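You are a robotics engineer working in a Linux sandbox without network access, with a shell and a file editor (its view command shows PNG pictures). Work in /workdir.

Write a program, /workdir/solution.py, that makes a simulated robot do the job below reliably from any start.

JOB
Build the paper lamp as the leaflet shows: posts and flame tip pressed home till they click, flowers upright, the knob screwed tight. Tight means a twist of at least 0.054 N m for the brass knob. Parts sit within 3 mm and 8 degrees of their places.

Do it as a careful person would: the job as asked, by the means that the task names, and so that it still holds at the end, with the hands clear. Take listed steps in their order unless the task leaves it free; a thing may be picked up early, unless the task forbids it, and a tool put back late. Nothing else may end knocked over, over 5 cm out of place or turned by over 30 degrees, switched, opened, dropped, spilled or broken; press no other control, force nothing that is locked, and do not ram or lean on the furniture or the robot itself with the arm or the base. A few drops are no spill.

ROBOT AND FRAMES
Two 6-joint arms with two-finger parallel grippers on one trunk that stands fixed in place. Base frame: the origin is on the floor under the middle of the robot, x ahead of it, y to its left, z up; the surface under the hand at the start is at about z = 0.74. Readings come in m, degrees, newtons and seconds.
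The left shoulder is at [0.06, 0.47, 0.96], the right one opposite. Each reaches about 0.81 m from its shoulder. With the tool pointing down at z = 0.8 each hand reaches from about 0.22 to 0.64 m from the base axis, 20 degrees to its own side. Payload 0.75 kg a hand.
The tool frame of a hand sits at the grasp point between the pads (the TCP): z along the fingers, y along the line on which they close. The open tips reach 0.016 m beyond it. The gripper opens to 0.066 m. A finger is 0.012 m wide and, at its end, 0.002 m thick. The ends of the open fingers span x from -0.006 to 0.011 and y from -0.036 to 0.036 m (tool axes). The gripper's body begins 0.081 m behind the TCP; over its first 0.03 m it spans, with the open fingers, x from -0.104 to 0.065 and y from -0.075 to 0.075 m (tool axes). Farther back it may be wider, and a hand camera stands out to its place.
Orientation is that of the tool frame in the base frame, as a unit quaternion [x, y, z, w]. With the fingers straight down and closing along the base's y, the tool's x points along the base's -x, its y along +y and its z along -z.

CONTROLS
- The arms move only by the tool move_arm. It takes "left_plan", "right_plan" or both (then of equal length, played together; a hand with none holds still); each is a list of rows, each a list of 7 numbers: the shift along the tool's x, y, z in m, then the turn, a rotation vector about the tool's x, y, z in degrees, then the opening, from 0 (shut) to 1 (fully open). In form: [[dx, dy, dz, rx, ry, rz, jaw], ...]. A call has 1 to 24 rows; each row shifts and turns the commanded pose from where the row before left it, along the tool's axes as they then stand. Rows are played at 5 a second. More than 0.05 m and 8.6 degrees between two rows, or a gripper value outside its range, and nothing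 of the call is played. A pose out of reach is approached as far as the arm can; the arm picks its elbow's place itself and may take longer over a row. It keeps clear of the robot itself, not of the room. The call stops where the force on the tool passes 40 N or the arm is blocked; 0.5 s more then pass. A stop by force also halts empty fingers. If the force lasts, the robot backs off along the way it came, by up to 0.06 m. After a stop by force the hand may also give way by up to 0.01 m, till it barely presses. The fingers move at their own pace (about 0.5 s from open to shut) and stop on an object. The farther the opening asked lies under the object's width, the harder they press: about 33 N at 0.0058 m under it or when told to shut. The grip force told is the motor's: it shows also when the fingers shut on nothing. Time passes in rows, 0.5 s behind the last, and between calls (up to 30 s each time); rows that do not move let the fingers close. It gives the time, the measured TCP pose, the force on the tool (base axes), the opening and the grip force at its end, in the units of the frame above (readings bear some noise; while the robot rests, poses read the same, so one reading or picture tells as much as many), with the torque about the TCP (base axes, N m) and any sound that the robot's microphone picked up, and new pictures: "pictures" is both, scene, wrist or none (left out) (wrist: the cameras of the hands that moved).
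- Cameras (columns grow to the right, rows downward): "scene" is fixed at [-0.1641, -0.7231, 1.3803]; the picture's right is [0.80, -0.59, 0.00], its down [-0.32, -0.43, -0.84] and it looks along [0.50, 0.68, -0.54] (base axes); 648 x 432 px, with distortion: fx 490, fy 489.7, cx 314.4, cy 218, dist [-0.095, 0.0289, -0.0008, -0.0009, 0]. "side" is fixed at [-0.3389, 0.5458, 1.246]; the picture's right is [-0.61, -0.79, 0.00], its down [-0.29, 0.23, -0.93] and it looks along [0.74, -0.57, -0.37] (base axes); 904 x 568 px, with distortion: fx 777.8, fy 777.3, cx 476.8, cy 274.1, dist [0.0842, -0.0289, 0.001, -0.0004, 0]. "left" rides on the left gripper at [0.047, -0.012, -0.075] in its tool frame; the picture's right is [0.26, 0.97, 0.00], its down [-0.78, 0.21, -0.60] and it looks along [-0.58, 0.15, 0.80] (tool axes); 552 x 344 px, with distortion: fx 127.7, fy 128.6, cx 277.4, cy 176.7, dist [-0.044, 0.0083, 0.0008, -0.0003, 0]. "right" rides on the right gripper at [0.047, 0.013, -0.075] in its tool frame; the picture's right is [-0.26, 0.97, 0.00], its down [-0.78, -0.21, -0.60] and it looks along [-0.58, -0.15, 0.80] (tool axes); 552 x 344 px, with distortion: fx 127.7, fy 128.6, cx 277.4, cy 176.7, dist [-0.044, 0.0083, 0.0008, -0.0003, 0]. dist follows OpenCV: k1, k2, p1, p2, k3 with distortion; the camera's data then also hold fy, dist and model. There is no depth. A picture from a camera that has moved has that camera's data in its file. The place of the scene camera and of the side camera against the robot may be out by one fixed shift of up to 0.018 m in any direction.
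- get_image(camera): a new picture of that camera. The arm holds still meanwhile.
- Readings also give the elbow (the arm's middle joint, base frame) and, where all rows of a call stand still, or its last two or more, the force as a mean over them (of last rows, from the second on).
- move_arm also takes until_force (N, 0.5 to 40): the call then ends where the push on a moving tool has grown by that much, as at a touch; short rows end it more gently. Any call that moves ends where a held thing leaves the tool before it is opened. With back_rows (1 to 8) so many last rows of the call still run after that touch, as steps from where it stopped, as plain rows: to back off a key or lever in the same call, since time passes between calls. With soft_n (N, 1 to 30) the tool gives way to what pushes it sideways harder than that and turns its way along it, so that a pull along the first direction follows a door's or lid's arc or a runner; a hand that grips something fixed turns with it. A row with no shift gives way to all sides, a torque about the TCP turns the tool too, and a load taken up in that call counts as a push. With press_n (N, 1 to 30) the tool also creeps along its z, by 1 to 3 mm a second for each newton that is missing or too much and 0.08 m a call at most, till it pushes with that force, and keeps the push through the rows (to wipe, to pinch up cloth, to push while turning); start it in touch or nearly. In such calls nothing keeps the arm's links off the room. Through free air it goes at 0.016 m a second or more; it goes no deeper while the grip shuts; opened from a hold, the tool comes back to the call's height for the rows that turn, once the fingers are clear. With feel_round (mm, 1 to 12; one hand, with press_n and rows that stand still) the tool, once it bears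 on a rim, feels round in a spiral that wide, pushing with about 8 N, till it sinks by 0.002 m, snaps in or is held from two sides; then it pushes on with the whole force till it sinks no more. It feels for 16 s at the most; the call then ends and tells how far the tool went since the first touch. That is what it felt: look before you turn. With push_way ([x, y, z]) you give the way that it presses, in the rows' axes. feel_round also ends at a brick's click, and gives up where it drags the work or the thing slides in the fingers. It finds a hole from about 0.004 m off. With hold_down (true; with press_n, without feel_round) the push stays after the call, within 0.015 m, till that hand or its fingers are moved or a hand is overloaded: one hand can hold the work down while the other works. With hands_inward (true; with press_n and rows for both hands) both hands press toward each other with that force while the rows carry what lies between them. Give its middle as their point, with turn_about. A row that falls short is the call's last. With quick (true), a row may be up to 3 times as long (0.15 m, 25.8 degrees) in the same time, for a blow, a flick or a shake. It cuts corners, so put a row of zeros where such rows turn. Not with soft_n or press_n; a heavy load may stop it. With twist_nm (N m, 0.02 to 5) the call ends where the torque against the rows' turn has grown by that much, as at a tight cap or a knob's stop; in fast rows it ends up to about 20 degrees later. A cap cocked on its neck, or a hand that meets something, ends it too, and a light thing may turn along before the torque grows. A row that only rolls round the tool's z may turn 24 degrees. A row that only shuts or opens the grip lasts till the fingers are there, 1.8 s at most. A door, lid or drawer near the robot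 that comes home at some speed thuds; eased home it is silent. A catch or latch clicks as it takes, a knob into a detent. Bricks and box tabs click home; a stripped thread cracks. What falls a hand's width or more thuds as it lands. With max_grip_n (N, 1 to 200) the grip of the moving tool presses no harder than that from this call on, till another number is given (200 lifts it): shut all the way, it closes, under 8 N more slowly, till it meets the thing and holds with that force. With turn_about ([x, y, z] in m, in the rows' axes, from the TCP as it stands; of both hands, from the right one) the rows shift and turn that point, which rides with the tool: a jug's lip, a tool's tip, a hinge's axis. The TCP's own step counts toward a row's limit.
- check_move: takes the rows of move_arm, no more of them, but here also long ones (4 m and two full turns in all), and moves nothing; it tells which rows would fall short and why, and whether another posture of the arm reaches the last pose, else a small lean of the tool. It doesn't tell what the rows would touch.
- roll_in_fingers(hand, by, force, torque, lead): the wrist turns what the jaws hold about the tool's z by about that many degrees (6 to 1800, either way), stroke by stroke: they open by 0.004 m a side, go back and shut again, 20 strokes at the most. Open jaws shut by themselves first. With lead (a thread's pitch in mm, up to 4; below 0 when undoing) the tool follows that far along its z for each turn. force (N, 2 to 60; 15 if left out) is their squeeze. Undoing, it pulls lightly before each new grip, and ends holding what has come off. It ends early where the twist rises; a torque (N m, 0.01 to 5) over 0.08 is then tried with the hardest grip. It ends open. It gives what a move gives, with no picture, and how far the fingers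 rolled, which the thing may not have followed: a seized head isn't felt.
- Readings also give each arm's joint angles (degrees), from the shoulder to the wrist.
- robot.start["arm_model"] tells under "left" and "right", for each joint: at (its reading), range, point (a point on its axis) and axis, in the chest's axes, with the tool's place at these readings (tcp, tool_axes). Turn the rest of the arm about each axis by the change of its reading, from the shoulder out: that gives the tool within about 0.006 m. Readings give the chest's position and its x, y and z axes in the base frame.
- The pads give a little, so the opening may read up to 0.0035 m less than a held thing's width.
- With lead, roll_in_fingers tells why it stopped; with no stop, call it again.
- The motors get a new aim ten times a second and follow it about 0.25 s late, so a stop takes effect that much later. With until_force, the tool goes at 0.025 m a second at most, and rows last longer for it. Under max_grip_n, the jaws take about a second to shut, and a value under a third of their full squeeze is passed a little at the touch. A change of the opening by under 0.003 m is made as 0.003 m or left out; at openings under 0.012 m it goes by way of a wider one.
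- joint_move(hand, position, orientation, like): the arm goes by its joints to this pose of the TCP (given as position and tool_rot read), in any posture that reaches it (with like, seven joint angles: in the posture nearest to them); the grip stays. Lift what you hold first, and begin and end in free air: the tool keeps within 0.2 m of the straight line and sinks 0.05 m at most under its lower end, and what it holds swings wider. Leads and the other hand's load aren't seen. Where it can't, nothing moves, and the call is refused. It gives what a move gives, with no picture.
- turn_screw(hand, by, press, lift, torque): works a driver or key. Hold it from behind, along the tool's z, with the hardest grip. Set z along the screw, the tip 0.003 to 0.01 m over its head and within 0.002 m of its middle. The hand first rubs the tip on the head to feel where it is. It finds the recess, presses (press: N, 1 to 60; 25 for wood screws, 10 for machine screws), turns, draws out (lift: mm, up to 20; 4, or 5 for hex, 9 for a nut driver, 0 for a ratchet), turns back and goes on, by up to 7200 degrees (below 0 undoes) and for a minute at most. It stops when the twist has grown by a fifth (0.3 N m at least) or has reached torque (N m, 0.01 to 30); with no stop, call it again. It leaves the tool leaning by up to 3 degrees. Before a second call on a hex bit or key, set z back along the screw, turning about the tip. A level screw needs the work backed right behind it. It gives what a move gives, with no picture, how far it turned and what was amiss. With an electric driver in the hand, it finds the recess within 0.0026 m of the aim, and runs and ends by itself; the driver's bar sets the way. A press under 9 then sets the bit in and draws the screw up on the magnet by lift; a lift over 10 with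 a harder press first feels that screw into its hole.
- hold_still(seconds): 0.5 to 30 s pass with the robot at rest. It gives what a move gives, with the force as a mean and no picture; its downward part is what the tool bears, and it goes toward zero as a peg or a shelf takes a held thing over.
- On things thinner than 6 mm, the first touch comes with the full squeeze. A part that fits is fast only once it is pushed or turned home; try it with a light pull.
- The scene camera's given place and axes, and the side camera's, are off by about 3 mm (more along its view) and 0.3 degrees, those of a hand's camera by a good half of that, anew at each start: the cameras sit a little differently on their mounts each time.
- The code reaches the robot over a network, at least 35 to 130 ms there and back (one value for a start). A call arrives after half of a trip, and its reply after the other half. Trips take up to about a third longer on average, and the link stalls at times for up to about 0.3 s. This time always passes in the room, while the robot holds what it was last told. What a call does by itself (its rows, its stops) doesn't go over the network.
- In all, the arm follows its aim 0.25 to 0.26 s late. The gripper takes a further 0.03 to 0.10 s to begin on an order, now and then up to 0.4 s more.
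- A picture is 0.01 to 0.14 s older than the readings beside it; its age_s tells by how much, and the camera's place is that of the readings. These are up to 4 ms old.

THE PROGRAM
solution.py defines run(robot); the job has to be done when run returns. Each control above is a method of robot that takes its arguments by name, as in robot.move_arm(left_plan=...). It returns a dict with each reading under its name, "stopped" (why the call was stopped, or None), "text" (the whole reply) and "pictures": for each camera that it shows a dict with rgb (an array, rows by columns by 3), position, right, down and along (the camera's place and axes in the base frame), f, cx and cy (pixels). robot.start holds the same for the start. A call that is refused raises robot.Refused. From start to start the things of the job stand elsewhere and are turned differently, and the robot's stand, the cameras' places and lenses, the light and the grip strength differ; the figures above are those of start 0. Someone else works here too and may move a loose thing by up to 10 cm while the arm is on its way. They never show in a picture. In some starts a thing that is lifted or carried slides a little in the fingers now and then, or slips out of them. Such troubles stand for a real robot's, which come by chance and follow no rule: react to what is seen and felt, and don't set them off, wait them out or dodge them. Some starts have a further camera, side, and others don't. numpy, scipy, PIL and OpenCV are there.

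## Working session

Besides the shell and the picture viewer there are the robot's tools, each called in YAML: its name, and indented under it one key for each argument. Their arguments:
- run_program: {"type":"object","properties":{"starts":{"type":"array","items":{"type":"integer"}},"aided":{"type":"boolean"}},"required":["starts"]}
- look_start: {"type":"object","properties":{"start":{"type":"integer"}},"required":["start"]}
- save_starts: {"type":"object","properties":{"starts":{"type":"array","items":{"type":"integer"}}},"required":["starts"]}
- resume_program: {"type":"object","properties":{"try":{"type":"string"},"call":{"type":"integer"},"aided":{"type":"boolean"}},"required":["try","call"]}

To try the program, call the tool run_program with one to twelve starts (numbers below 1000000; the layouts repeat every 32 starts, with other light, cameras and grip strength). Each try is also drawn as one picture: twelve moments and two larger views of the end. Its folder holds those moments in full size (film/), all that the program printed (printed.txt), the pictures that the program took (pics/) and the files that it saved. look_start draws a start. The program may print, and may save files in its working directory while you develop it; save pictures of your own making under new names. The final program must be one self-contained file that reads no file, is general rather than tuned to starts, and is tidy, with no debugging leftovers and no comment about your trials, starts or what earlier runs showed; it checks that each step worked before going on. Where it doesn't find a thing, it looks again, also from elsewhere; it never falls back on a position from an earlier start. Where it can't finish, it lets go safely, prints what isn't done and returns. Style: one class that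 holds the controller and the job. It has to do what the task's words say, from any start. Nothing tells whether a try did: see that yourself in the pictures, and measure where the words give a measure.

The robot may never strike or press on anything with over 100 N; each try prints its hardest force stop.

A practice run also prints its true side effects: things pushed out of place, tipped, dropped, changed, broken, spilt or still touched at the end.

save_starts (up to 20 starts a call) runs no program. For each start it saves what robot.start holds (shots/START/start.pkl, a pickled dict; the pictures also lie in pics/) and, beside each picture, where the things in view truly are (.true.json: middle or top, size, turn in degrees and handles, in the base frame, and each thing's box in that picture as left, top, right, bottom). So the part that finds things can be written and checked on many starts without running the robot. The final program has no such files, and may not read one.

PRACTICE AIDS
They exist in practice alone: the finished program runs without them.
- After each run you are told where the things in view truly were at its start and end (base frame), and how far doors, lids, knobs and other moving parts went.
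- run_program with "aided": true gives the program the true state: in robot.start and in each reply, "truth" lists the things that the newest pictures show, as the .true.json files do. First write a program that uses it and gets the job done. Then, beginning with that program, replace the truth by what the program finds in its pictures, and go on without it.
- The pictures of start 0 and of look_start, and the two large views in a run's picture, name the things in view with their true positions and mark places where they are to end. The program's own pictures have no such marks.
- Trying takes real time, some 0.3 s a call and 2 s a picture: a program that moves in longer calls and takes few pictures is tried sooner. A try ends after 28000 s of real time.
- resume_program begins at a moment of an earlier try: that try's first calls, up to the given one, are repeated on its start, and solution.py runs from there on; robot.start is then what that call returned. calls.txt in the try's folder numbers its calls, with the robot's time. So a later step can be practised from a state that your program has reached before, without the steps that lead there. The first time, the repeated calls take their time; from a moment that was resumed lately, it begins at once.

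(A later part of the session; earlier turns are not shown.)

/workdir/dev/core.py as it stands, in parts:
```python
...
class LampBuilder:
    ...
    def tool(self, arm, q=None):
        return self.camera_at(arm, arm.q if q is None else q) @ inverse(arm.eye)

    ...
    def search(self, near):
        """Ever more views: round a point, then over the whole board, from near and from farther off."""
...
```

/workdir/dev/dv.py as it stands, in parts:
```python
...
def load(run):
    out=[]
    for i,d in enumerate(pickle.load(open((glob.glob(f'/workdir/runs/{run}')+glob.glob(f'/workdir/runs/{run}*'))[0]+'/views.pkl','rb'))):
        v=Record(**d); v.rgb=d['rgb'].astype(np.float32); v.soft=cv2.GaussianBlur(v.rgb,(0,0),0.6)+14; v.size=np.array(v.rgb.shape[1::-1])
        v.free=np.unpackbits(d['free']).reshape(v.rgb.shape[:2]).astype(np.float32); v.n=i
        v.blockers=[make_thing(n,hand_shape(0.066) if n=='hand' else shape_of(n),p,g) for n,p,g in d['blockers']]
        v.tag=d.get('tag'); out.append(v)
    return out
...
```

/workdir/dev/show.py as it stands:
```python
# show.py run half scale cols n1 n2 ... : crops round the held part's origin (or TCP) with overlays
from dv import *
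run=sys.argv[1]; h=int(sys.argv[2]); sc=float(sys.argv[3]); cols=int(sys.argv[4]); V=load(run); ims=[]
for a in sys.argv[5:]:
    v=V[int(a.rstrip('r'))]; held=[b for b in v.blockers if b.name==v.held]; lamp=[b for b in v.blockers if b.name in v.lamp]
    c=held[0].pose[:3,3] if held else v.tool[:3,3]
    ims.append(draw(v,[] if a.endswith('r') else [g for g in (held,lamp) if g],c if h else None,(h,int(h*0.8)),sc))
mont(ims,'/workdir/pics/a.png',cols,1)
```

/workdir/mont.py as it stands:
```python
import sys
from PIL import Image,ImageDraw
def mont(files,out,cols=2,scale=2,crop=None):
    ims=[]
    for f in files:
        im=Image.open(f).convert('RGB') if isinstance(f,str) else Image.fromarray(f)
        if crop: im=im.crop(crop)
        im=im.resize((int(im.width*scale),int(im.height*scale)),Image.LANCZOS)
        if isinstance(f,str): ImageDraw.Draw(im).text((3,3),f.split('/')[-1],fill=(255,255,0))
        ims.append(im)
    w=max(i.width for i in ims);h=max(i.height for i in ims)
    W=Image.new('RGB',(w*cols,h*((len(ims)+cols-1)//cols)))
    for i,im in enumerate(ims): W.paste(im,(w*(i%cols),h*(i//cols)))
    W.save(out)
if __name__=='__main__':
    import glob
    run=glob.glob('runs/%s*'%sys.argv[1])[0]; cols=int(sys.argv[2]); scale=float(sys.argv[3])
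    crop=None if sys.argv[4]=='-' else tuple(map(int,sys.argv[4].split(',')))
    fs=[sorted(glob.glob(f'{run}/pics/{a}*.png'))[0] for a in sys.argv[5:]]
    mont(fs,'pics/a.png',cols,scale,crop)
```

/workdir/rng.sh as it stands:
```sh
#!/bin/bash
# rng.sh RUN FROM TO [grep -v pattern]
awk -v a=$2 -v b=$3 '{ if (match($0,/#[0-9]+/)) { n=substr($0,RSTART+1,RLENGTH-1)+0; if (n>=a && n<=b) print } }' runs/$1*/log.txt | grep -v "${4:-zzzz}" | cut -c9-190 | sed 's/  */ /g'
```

View /workdir/pics/a.png

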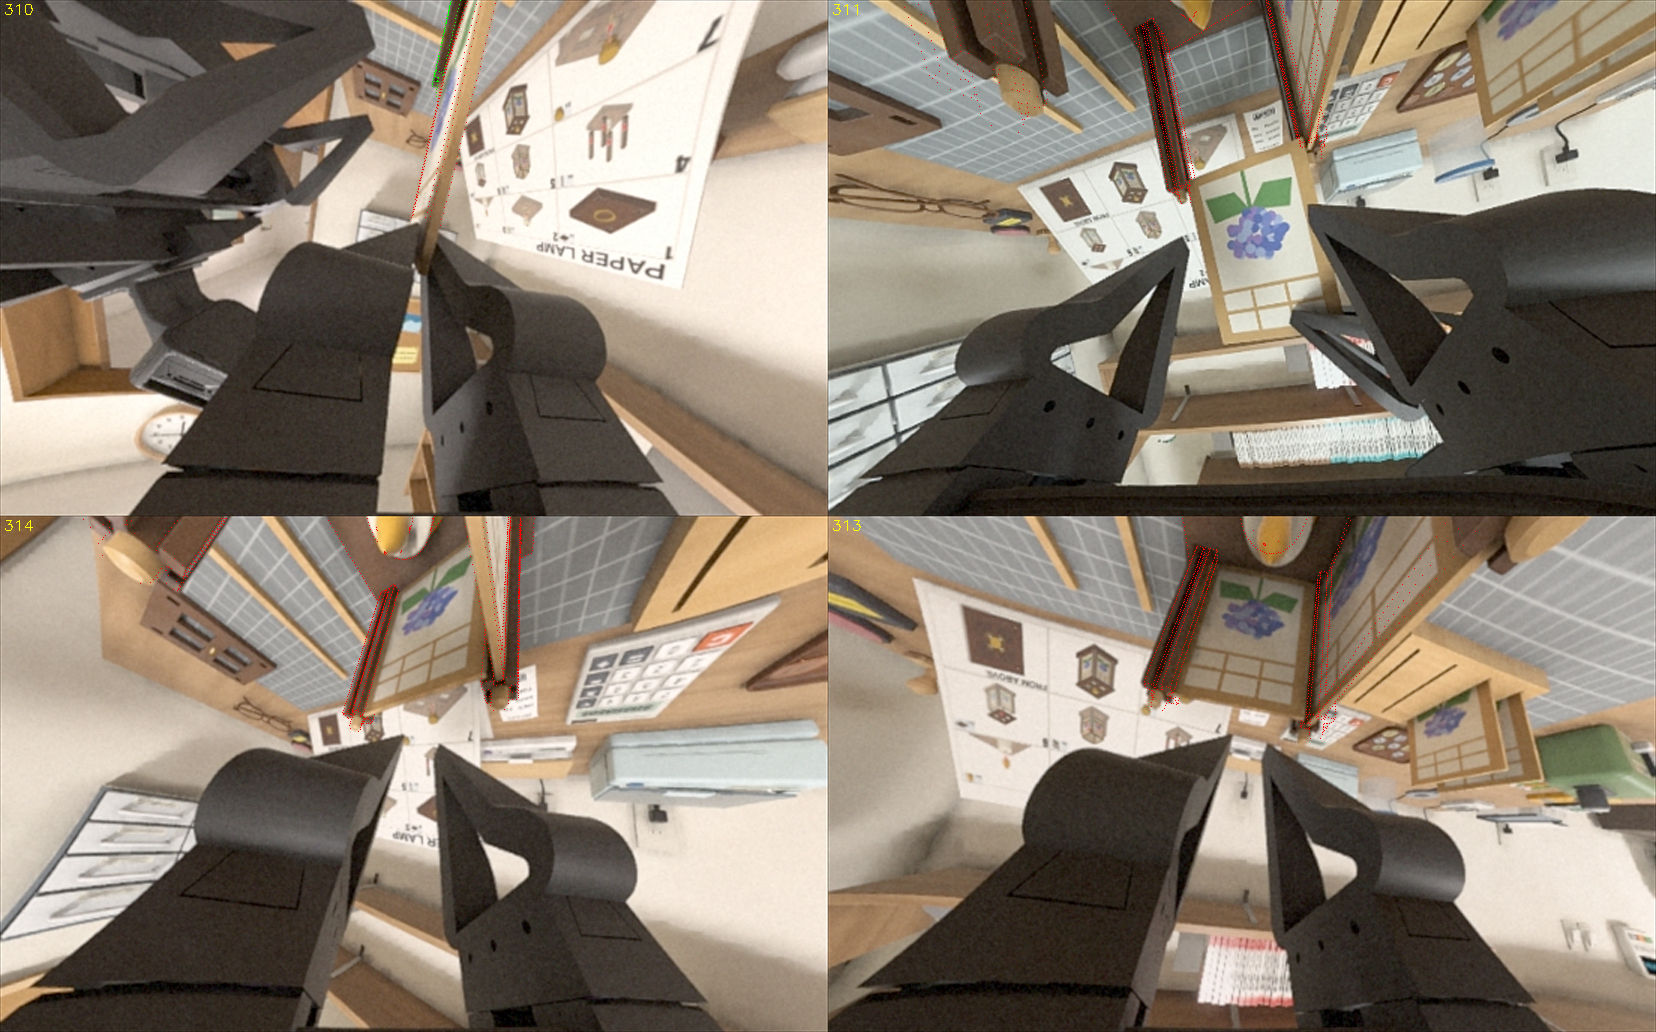

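```bash
cd /workdir && ./rng.sh 031_start9 68 540 " look \| lamp " | cut -c1-110 | awk 'NR<30 || NR>75' | head -70; cat src/70_see.py | sed -n 40,109p
```

```text
#68] misfit candle 0.84 283 [-0.51 0.46 -0.24] [-0.10 -0.62 -0.00] [ 0.18 0.10 0.05 0.20 0.23]
#68] SAVED 02 68
#74] confirm flame 0.91 0.73 [-0.39 -3.49 -0.77]
#74] rake [-120.00 0.00 0.00] left 0.34
#82] raked [-1.57 -1.24 1.16]
#85] raked [-2.07 -2.22 -0.25]
#88] raked [-1.56 -1.91 -0.35]
#91] raked [-1.22 -2.68 -1.18]
#100] confirm flame 0.0 0.0 [ 0.01 0.02 0.01]
#108] sighting flame 0.99 0.72 [ 15.80 101.60 755.57]
#113] confirm flame 0.84 0.7 [-0.26 -0.46 1.39]
#113] rake [-120.00 0.00 0.00] left 0.35
#123] raked [-0.08 0.08 -1.19]
#126] raked [-0.62 -0.34 -2.12]
#129] raked [-1.32 -0.69 -1.77]
#132] raked [-0.06 -1.28 -0.69]
#141] confirm flame 0.0 0.0 [ 0.04 0.04 0.01]
#149] sighting flame 0.99 0.75 [ 13.11 84.73 755.82]
#155] confirm flame 0.9 0.76 [-0.36 -0.36 1.04]
#155] rake [-120.00 0.00 0.00] left 0.35
#164] raked [-0.20 0.04 -1.21]
#167] raked [-1.64 0.46 -2.52]
#170] raked [-1.68 -0.08 -3.44]
#173] raked [-2.08 -0.37 -2.45]
#182] confirm flame 0.0 0.0 [ 0.00 0.05 0.03]
#190] sighting flame 0.93 0.67 [ 12.83 76.49 755.24]
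#196] confirm flame 0.61 0.73 [-0.53 -0.96 0.82]
#196] TROUBLE the flame is out of reach
#196] rake [-115.91 31.06 0.00] left 0.6
#442] sighting flame 0.74 0.65 [ -9.50 89.71 756.72]
#448] confirm flame 0.95 0.64 [-2.04 0.30 0.61]
#448] TROUBLE the flame is out of reach
#448] rake [-80.00 0.00 0.00] left -0.47
#455] raked [-0.21 -1.01 -1.50]
#458] raked [-0.38 -0.35 1.56]
#461] raked [ 1.21 -1.20 0.36]
#464] raked [ 0.97 -0.22 1.01]
#472] confirm flame 0.0 0.0 [ 0.04 -0.02 0.02]
#481] sighting flame 0.85 0.74 [-29.75 101.77 757.94]
#487] confirm flame 0.91 0.69 [ 0.78 -0.79 0.48]
#487] rake [-80.00 0.00 0.00] left -0.45
#494] raked [-0.23 -0.64 -0.00]
#497] raked [ 3.30 0.21 0.96]
#500] raked [ 1.98 0.73 2.02]
#503] raked [ 5.16 4.29 2.64]
#512] confirm flame 0.93 0.85 [ 2.22 -13.13 -0.25]
#512] relay flame [-99.88 98.73 755.98] 2.13 1.05
#516] take flame 0.88 66 [ 0.18 0.22 0.02]
#522] gripped 0.0163 23.1 [-1.01 0.83 -0.59]
#524] grip 0.86 0.86 [-0.08 0.12 0.03]
#527] grip 0.73 0.78 [-0.07 0.14 0.08]
#539] confirm flame 0.99 0.8 [ 0.72 -0.12 0.51]
#539] route flame 1.07 left left 50.0 50.0
        self.carry_along(arm)
        view.blockers += [copy_at(thing, thing.pose) for thing in self.things if thing.pose is not None]
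        return view

    def search_grid(self, arm, view, marks, span):
        """Finds the grid from far off; at first sight the board's outline tells which cell is which."""
        fits = [fit_grid(marks, guess) for guess in grid_guesses(marks, view.pose, self.tool(arm)[:3, 3], span)]
        fit = max(fits, key=lambda each: each.hits, default=Record(hits=0, share=0.0))
        if arm.anchor is None and fit.hits:
            cells = GRID * np.array([(i, j, 0) for i in range(-3, 4) for j in range(-3, 4)])
            likeness = board_likeness(Record(**{**vars(view), "pose": fit.pose}), cells)
            fit = fit_grid(marks, shifted(fit.pose, cells[likeness.argmax()]))
        return fit

    def viewpoints(self, arm, point, span, shun, across):
        """Joint readings to see a point from about this far: unlike the views to shun, from above or along an axis."""
        found = []
        for azimuth, tilt, farther in itertools.product(range(-120, 121, 20), range(-20, 76, 15), (1.0, 1.25, 1.6, 2.0)):
            axes, sight = tool_pose(point, azimuth, tilt), unit(np.array([-0.26, -0.06 * MIRROR[arm.side], 1.0]))
            way = axes[:3, :3] @ sight
            if across is None and tilt > 60 or across is not None and abs(way @ across) < 0.45:
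                continue
            q = self.solve(arm, shifted(axes, -axes[:3, :3] @ (arm.eye[:3, 3] + farther * span * sight)))
            if q is not None and self.comfort(q) > 3:
                alike = sum(max(0.0, 1 - norm(way - unit(point - view.pose[:3, 3])) / 0.6) for view in shun)
                apt = way[2] if across is None else 0.7 * way[2] - abs(way @ across)
                found.append((2 * (apt + alike + farther) + 0.15 * norm(q - arm.q) - 0.01 * min(self.comfort(q), 25), q))
        tall = [thing for thing in self.things if thing.pose is not None and thing is not arm.held
                and distance(thing.shape, apply(inverse(thing.pose), point)) > 0.004]
        if self.lamp and distance(BASE, apply(inverse(self.lamp[0].pose), point)) < 0.004:
            tall = [thing for thing in tall if not self.built_in(thing)]
        for _, q in sorted(found, key=lambda each: each[0]):
            eye = self.camera_at(arm, q)[:3, 3]
            if self.clearance(arm, [q])[0] > 0.025 and not any(
                    hidden(t.shape, apply(inverse(t.pose), eye), apply(inverse(t.pose), [point]), 0.003)[0] for t in tall):
                yield q

    def inspect(self, arm, point, span, shun=(), across=None):
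        """A view of a point from about this far, or None where the arm cannot get one."""
        for q in itertools.islice(self.viewpoints(arm, np.asarray(point, float), span, shun, across), 1):
            self.travel(arm, q)
            return self.look(arm)
        return None

    def find_board(self):
        """Places the board roughly, from the first pictures of all cameras."""
        shifts = np.array([(-x, -y, 0) for x in np.arange(0.3, 0.7, 0.02) for y in np.arange(-0.3, 0.3, 0.02)])
        likeness = 0.0
        for name, picture in self.robot.start["pictures"].items():
            view = make_view(picture)
            if name in MIRROR:
                view.free = past_fingers(view, getattr(self, name).eye, FULL_OPENING)
            likeness = likeness + board_likeness(view, shifts)
        for arm in self.arms:
            arm.errors[12:] = shifts[likeness.argmax()]

    def calibrate(self, arm, points):
        """Looks over the arm's side of the board; the views also show where the camera sits on the hand."""
        views = []
        for point in points:
            view = self.inspect(arm, [*point, MAT_Z], 0.23 if views else 0.27, views[-1:])
            views += [view] if view and view.sure else []
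        if len(views) < 2:
            raise Stuck("the %s hand's camera does not find the craft board" % arm.side)
        own = [Record(**{**vars(view), "pose": arm.eye, "free": np.ones_like(view.free), "blockers": []})
               for view in views]
        fit = fit_edges(own, [make_thing("fingers", finger_edges(arm.width), np.eye(4))], leeway(0.002, 0, 0))
        if fit.quality > 0.5:
            arm.eye, arm.masks = inverse(fit.pose) @ arm.eye, {}
        return views
```

```bash
cd /workdir && ./rng.sh 031_start9 76 135 "zzz" | grep " look " | cut -c1-40 | tr '\n' ' '; cd dev; python3 - <<'E'
from dv import *
V=load('031_start9')
for k in range(20,60):
    v=V[k]; print(k, np.round(1e3*v.tool[:3,3]), np.round(np.degrees(np.arccos(-v.tool[2,2]))), end=' | ')
E
```

```text
#78] look 21 left sure [ 0.02 0.29 0.26  #81] look 22 left sure [-0.01 0.05 0.01  #83] look 23 left sure [ 0.30 0.16 0.23  #86] look 24 left sure [-0.43 0.91 -0.62 #89] look 25 left sure [ 0.30 -0.09 -0.1 #92] look 26 left sure [-0.28 0.02 0.16  #97] look 27 left sure [-0.67 -0.15 0.63 #100] look 28 left sure [-0.22 0.25 -0.0 #102] look 29 left sure [-0.45 0.08 0.23 #105] look 30 left sure [ 0.47 -0.13 0.5 #108] look 31 left sure [-0.27 0.29 -0.3 #110] look 32 left sure [ 0.41 0.06 -0.1 #113] look 33 left sure [-0.23 -0.03 -0. #117] look 34 left sure [-0.25 0.14 0.47 #122] look 35 left sure [ 0.17 0.02 0.24 #124] look 36 left sure [-0.26 -0.10 -0. #127] look 37 left sure [-0.51 0.50 -0.4 #130] look 38 left sure [ 0.32 -0.04 0.1 #133] look 39 left sure [-0.11 0.49 -0.2 20 [   9.00  152.00  929.00] 20.0 | 21 [  27.00  100.00  800.00] 42.0 | 22 [  25.00   98.00  792.00] 42.0 | 23 [  24.00   98.00  785.00] 42.0 | 24 [-17.00  98.00 783.00] 42.0 | 25 [-56.00  97.00 783.00] 42.0 | 26 [-96.00  97.00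 783.00] 42.0 | 27 [-125.00  124.00  798.00] 20.0 | 28 [-110.00  107.00  809.00] 10.0 | 29 [-104.00  105.00  871.00] 5.0 | 30 [-114.00  122.00  865.00] 10.0 | 31 [-155.00   83.00  854.00] 25.0 | 32 [-21.00  77.00 821.00] 40.0 | 33 [ -6.00 135.00 920.00] 20.0 | 34 [  25.00  104.00  806.00] 42.0 | 35 [  26.00   99.00  793.00] 42.0 | 36 [  25.00   99.00  783.00] 42.0 | 37 [-16.00  99.00 782.00] 42.0 | 38 [-56.00  98.00 782.00] 42.0 | 39 [-95.00  98.00 783.00] 42.0 | 40 [-124.00  126.00  799.00] 20.0 | 41 [-106.00  110.00  807.00] 10.0 | 42 [-105.00  108.00  868.00] 5.0 | 43 [-148.00   69.00  853.00] 25.0 | 44 [-114.00  121.00  867.00] 10.0 | 45 [-31.00  71.00 820.00] 40.0 | 46 [ -7.00 123.00 925.00] 20.0 | 47 [  23.00   85.00  807.00] 42.0 | 48 [  22.00   82.00  793.00] 42.0 | 49 [  21.00   82.00  782.00] 42.0 | 50 [-20.00  83.00 781.00] 42.0 | 51 [-59.00  83.00 780.00] 42.0 | 52 [-100.00   83.00  781.00] 42.0 | 53 [-129.00  108.00  797.00] 20.0 | 54 [-112.00   91.00  806.00] 10.0 | 55 [-107.00   92.00  867.00] 5.0 | 56 [-151.00   55.00  850.00] 25.0 | 57 [-117.00  105.00  866.00] 10.0 | 58 [-13.00  78.00 874.00] 10.0 | 59 [-67.00  77.00 845.00] 40.0 | 
```

```bash
cd /workdir/dev && python3 show.py 031_start9 110 2.5 3 22 23 24 33 36 37
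```

```text
(no output)
```

View /workdir/pics/a.png

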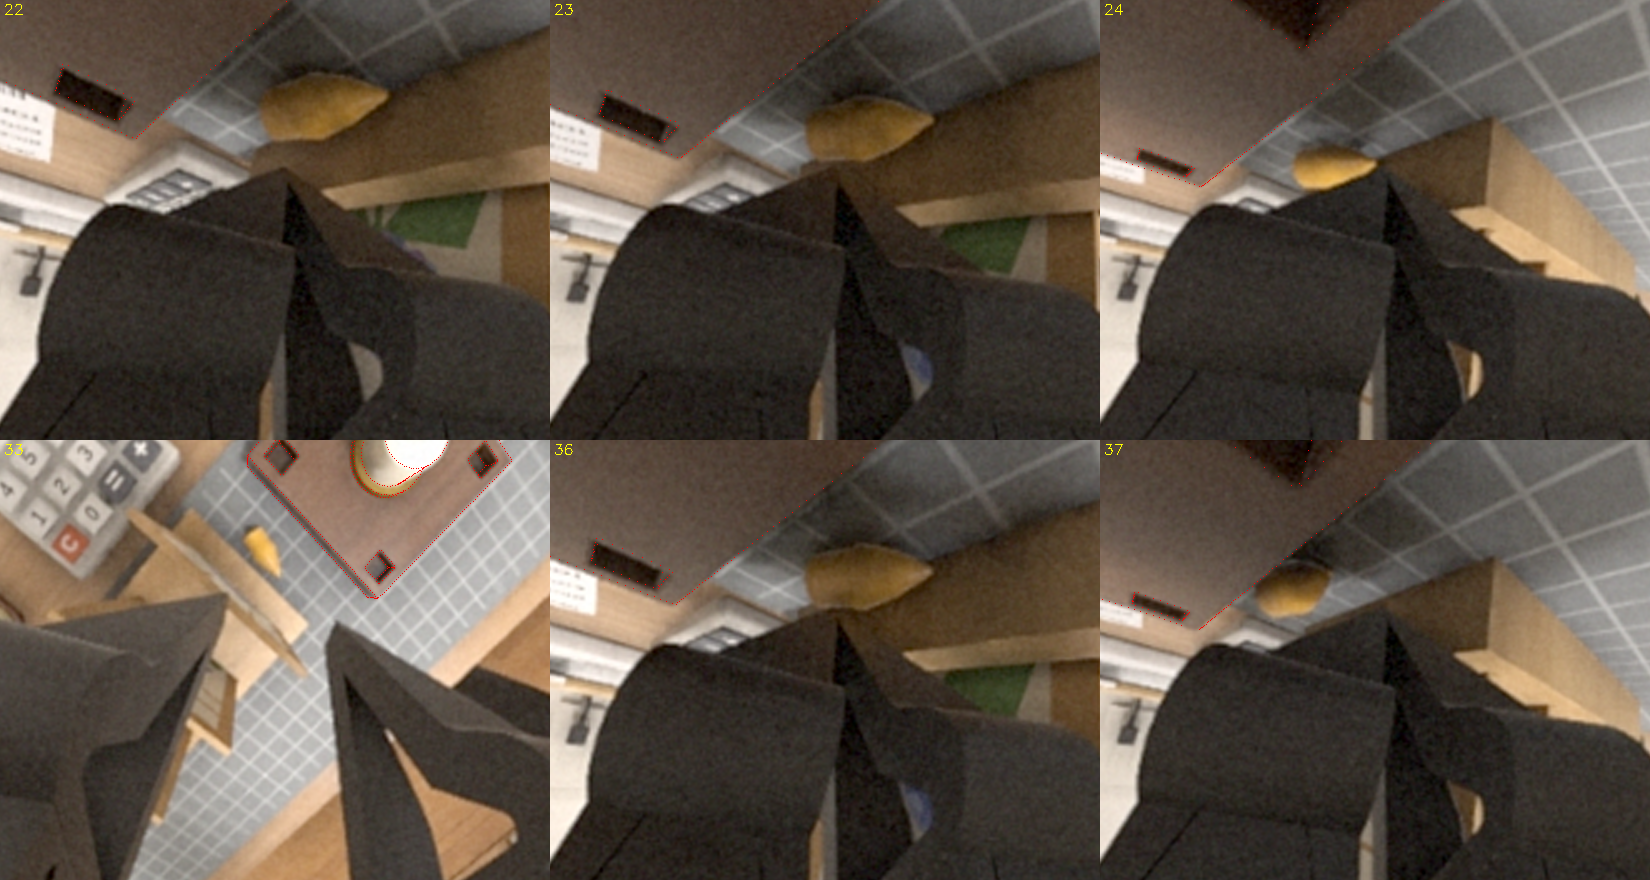

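```bash
cd /workdir && for s in 0 2 5 6 10 16 17; do echo "start $s: $(grep ' stroke ' runs/031_start$s/log.txt | awk '{printf "%.2f/%.2f ", $(NF-3), $(NF-2)}' | tr ' ' '\n' | tail -9 | tr '\n' ' ') n=$(grep -c ' stroke ' runs/031_start$s/log.txt) turns $(grep ' stroke ' runs/031_start$s/log.txt | tail -1 | awk '{print $(NF-4)}')"; echo "   gap: $(grep '\] *knob ' runs/031_start$s/log.txt | awk '{printf "%.1f ", $NF}' | tr ' ' '\n' | tail -8 | tr '\n' ' ')  heading: $(grep '\] *lamp ' runs/031_start$s/log.txt | tail -6 | sed 's/.*\] *lamp [^]]*\] //' | awk '{printf "%.1f ", $1}')"; done; cat runs/031_start0/printed.txt | tail -12 | cut -c1-300
```

```text
start 0: 0.11/0.07 0.15/-0.00 0.12/0.06 0.17/0.04 0.12/0.04 0.17/0.07 0.29/0.24 0.31/0.24 0.31/0.18  n=19 turns 14
   gap: 2.4 2.1 1.7 1.4 1.0 0.7 0.5 0.4   heading: 1.2 1.4 1.5 1.7 0.9 0.8 
start 2: 0.11/0.03 0.07/0.03 0.12/0.01 0.13/0.08 0.07/0.01 0.30/0.24 0.24/0.16 0.25/0.17 0.25/0.19  n=18 turns 15
   gap: 2.1 1.8 1.4 1.0 0.6 0.4 0.6 0.8   heading: -2.6 -2.6 -3.4 -3.5 -3.5 -3.5 
start 5: 0.03/-0.09 0.05/-0.01 0.09/-0.07 0.09/-0.00 0.08/-0.07 0.04/-0.06 0.33/0.23 0.32/0.22 0.28/0.21  n=16 turns 17
   gap: 2.6 2.2 1.8 1.3 1.0 1.0 1.3 1.0   heading: -1.0 -0.9 -0.6 -10.1 -10.2 -10.2 
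start 6: 0.09/0.03 0.13/0.05 0.10/-0.01 0.08/0.06 0.04/-0.01 0.07/0.04 0.19/0.15 0.32/0.26 0.27/0.23  n=15 turns 17
   gap: 3.5 3.1 2.7 2.1 1.7 1.3 0.9 0.8   heading: -12.9 -13.0 -13.5 -13.9 -14.7 -15.6 
start 10: 0.09/0.02 0.10/0.03 0.08/0.04 0.04/0.02 0.16/0.12 0.08/0.01 0.25/0.26 0.17/0.13 0.25/0.21  n=16 turns 17
   gap: 3.5 3.1 2.6 2.3 1.9 1.4 1.1 0.9   heading: -0.9 -0.4 -0.4 -0.2 -0.8 -3.1 
start 16: 0.15/0.04 0.14/0.01 0.10/-0.04 0.12/0.03 0.08/0.02 0.17/0.08 0.20/0.16 0.27/0.26 0.22/0.13  n=16 turns 17
   gap: 2.8 2.4 2.0 1.4 1.0 0.6 0.4 0.3   heading: 1.4 2.2 2.2 1.8 1.5 1.4 
start 17: 0.10/-0.03 0.13/0.03 0.11/-0.02 0.09/-0.08 0.04/-0.06 0.11/0.00 0.20/0.12 0.30/0.19 0.31/0.21  n=17 turns 15
   gap: 3.3 2.9 2.6 2.2 1.9 1.5 1.1 0.9   heading: -8.6 -8.6 -8.5 -8.5 -9.1 -9.5 
The knob is tight, with about 0.20 N m.
```

```bash
cd /workdir && cat src/55_find.py | sed -n 1,45p; sed -n 1,39p src/70_see.py; grep -n "def fit_edges" -A62 src/40_shape.py
```

```text
# Finding loose parts: colour tells where to try, edges tell which part it is and how it lies.

def rests(*leans):
    """The turns in which a part can lie, from pairs of a lean in degrees and a count of headings."""
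    return [turn(Z * 2 * np.pi * k / count) @ turn(Y * rad(lean)) for lean, count in leans for k in range(count)]


def looks(tint, steady, other=()):
    """A part's colour, the turns in which it may be put down, and the others in which it may be found."""
    return Record(tint=tint, steady=steady, rests=[*steady, *other])


LOOKS = {"candle": looks("pale", rests((0, 1)), rests((90, 8), (-18, 1))),
         "flame": looks("yellow", rests((86, 12)), rests((0, 1))),
         "knob": looks("yellow", rests((0, 1), (68, 8)), rests((180, 1))),
         "lid": looks("dark", rests((0, 48))[:12]),
         "base": looks("dark", rests((0, 48))[:12]),
         "pane": looks("wood", [], [turn(Z * rad(a)) @ turn(X * np.pi / 2) for a in range(0, 180, 10)]),
         "post": looks("dark", rests((90, 36)))}


def tint(view, points, kind):
    """How far, from 0 to 1, the picture at these points has a part's colour, and how far glare lets that be told."""
    colour = sample(view.soft, project(view, points))
    r, g, b = np.log(colour / view.grey).T
    red, yellow = r - g, g - b
    trust = np.where((colour.min(1) > 225) & (kind != "pale"), 0.1, 1.0)
    return np.clip({"yellow": (yellow - 1.3 * red - 0.1) / 0.15,
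                    "wood": (yellow - 0.05) / 0.15,
                    "dark": np.minimum((red - yellow) / 0.05, (red - 0.06) / 0.06),
                    "pale": (b + 0.2 - 3 * np.maximum(red - 0.1, 0) - 2 * np.maximum(yellow - 0.18, 0)
                             + 3 * np.clip(yellow - 0.02, 0, 0.08)) / 0.7}[kind], 0, 1), trust


def resting(shape, rotation, place):
    """The pose of a shape that lies on the mat or the desk with its middle over a place."""
    ground = MAT_Z if (np.abs(place - MAT_MIDDLE) < MAT_HALF).all() else DESK_Z
    middle = rotation @ shape.middle
    return pose([*(place - middle[:2]), ground - (shape.skin @ rotation[2]).min()], rotation)


def middle_of(thing):
    return apply(thing.pose, thing.shape.middle)

    # Looking.

    def snap(self, arm):
        """A picture of the hand's camera, with the pose that the calibration gives it."""
        view = make_view(self.listen(self.robot.get_image(camera=arm.side))["pictures"][arm.side])
        arm.q = joints_near(arm.side, arm.q, view.pose @ inverse(arm.mount), (1e4, 1e4))
        opening, other = round(arm.width, 3), self.other(arm)
        if opening not in arm.masks:
            arm.masks[opening] = past_fingers(view, arm.eye, opening)
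        view.free, view.pose, view.grey, view.opening = arm.masks[opening], self.camera_at(arm, arm.q), arm.grey, arm.width
        view.blockers = [self.board, make_thing("hand", hand_shape(other.width), self.tool(other), 0.002)]
        return view

    def look(self, arm):
        """A picture whose pose is put right on the mat's grid, which also calibrates the arm."""
        view = self.snap(arm)
        marks, slope = grid_marks(view), self.model_slope(arm, arm.q)
        if arm.anchor is None:
            fit = self.search_grid(arm, view, marks, 11)
        else:
            cover = [make_thing(thing.name, thing.shape, thing.pose, 0.002) for thing in self.things if thing.pose is not None]
            bare = unblocked(view, at_height(view.pose, marks.ray, MAT_Z + 0.0025), view.blockers + cover)
            marks = Record(**{key: column[bare] for key, column in vars(marks).items()})
            weight = np.linalg.inv(slope @ arm.covariance @ slope.T + 2 * MODEL_SCATTER)
            fit = fit_grid(marks, view.pose, (view.pose, weight))
            if fit.share < 0.65:
                far = self.search_grid(arm, view, marks, 3)
                fit = far if far.share > 0.7 and far.hits > 1.3 * fit.hits + 150 else fit
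        view.sure = fit.hits > 100 and fit.share > 0.6
        if view.sure:
            self.learn(arm, fit)
            view.pose = self.camera_at(arm, arm.q)
            cells = np.floor((fit.points[:, :2] - MAT_MIDDLE) / GRID)
            cells, counts = np.unique(cells, axis=0, return_counts=True)
            middles = (cells[counts > 3] + 0.5) * GRID + MAT_MIDDLE
            if len(middles) > 15:
                middles = project(view, np.c_[middles, np.full(len(middles), MAT_Z)])
                view.grey = arm.grey = np.median(sample(view.soft, middles), axis=0)
194:def fit_edges(views, group, freedom, pivot=None):
195-    """Fits a rigid group of things to the views; the columns of freedom are the twists it may be off by."""
196-    pivot = group[0].pose[:3, 3] if pivot is None else pivot
197-
198-    def motion(amount):
199-        return twisted(pose(pivot), freedom @ amount) @ pose(-pivot)
200-
201-    def gather(amount, reach):
202-        moved = [copy_at(thing, motion(amount) @ thing.pose) for thing in group]
203-        edges = [vars(edge_profiles(view, *visible_edges(view, moved), pivot, reach)) for view in views]
204-        edges = Record(**{key: np.concatenate([each[key] for each in edges]) for key in edges[0]})
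205-        return edges, edges.slope @ freedom
206-
207-    amount = np.zeros(freedom.shape[1])
208-    failed = Record(motion=np.eye(4), pose=group[0].pose, quality=0.0, count=0, amount=amount, sigma=amount + 1, bloom=0)
209-    edges, slope = gather(amount, 1)
210-    if len(slope) < 8:
211-        return failed
212-    reach = min(np.ceil(2.5 * np.percentile(norm(slope, axis=1), 90)) + 2, 24)
213-    amount = best_shift(*gather(amount, reach))
214-    for width, scale in ((1.5, 1.0), (1.0, 0.6), (0.8, 0.45)):
215-        edges, slope = gather(amount, 3)
216-        if len(slope) < 8:
217-            return failed
218-        offset, score, brighter = nearest_edges(edges, width)
219-        slope = np.c_[slope, BLOOM * brighter]
220-        step = np.zeros(slope.shape[1])
221-        for _ in range(4):
222-            trust = 2 * edges.weight * score ** 2 / (1 + ((offset - slope @ step) / scale) ** 2) ** 2
223-            information = slope.T @ (slope * trust[:, None]) + np.eye(len(step))
224-            step = np.linalg.solve(information, slope.T @ (trust * offset) - np.r_[amount, 0])
225-        amount = amount + step[:-1]
226-    matched = (np.abs(offset - slope @ step) < 0.8) & (score > 0.25)
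227-    return Record(motion=motion(amount), pose=motion(amount) @ group[0].pose, amount=amount,
228-                  quality=float(edges.weight @ matched / edges.weight.sum()), count=int(matched.sum()),
229-                  sigma=np.sqrt(np.diag(np.linalg.inv(information)))[:-1], bloom=step[-1] * BLOOM)
230-
231-
232-def leeway(shift, tilt, spin, axes=np.eye(3)):
233-    """Twists along and about the given axes: shifts in m, tilts (about x and y) and spin (about z) in degrees."""
234-    sizes = np.r_[np.broadcast_to(shift, 3), rad(np.broadcast_to(tilt, 2)), rad(spin)]
235-    return (np.kron(np.eye(2), axes) * sizes)[:, sizes > 0]
236-
237-
238-def make_thing(name, shape, place=None, grow=-2e-5):
239-    return Record(name=name, shape=shape, pose=place, grow=grow, sure=False, clicked=False)
240-
241-
242-def copy_at(thing, place):
243-    return make_thing(thing.name, thing.shape, place, thing.grow)
```

```bash
cd /workdir && python3 - <<'E'
import re,glob,collections,numpy as np
for f in sorted(glob.glob('runs/031_start*/log.txt')):
    st=collections.OrderedDict(); cur='-'
    for l in open(f):
        m=re.search(r'\] +route (\w+ ?\d?) ',l)
        if m: cur=m.group(1).strip()
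        m=re.search(r'\] +lamp ([\d.]+) (\d+) \[(.*?)\] (\S+) \[(.*?)\]',l)
        if m:
            s=np.array(m.group(5).split(),float); st.setdefault(cur,[]).append(max(s[0],s[1],s[5]))
    print(f[9:17],' '.join('%s:%d/%d(%.2f)'%(k.replace(' ','')[:2]+k[-1],sum(x>0.4 for x in v),len(v),np.median(v)) for k,v in st.items()))
E
```

```text
start0/l --:0/1(0.05) cae:0/4(0.09) fle:0/2(0.19) po2:0/4(0.17) po1:0/4(0.24) po3:0/9(0.12) po4:0/13(0.11) pa1:0/8(0.15) pa2:0/6(0.17) pa3:0/6(0.14) pa4:0/10(0.12) lid:0/6(0.15) knb:0/24(0.11)
start10/ --:0/1(0.05) cae:0/4(0.10) fle:0/9(0.05) po1:0/4(0.15) po2:0/4(0.30) po3:0/5(0.15) po4:0/22(0.11) pa1:0/6(0.12) pa2:0/7(0.16) pa3:0/12(0.12) pa4:0/8(0.11) lid:0/4(0.15) knb:0/23(0.12)
start16/ --:0/1(0.05) cae:0/4(0.13) fle:0/2(0.14) po3:0/6(0.21) po1:0/5(0.31) po2:0/4(0.13) po4:0/4(0.10) pa1:0/10(0.13) pa2:0/6(0.17) pa3:0/7(0.11) pa4:0/6(0.11) lid:0/4(0.14) knb:0/21(0.11)
start17/ --:0/1(0.05) cae:0/4(0.10) fle:0/13(0.11) po1:0/4(0.17) po2:0/4(0.32) po3:0/4(0.14) po4:0/4(0.10) pa1:0/6(0.12) pa2:0/6(0.15) pa3:0/6(0.11) pa4:0/8(0.11) lid:0/4(0.14) knb:0/22(0.10)
start2/l --:0/1(0.04) cae:0/4(0.11) fle:1/2(0.40) po2:0/4(0.19) po3:0/4(0.26) po4:0/4(0.11) po1:0/4(0.13) pa1:0/6(0.14) pa2:4/6(0.52) pa3:0/6(0.21) pa4:0/6(0.11) lid:0/4(0.11) knb:0/24(0.12)
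start5/l --:0/1(0.05) cae:0/4(0.13) fle:0/2(0.16) po1:0/4(0.15) po2:0/4(0.29) po3:0/4(0.15) po4:0/4(0.12) pa1:0/6(0.15) pa2:0/7(0.17) pa3:0/6(0.14) pa4:0/6(0.12) lid:0/4(0.20) knb:0/36(0.13)
start6/l --:0/1(0.05) cae:0/4(0.10) fle:0/9(0.06) po1:0/4(0.18) po2:0/12(0.35) po3:0/4(0.15) po4:0/8(0.11) pa1:0/7(0.12) pa2:0/8(0.12) pa3:0/7(0.12) pa4:0/6(0.11) lid:0/4(0.15) knb:0/20(0.11)
start9/l --:0/1(0.04) cae:0/4(0.10) fle:0/9(0.05) po1:0/4(0.17) po2:0/4(0.31) po3:0/5(0.14) po4:0/4(0.10) pa1:0/9(0.17) pa2:35/40(0.74)
```

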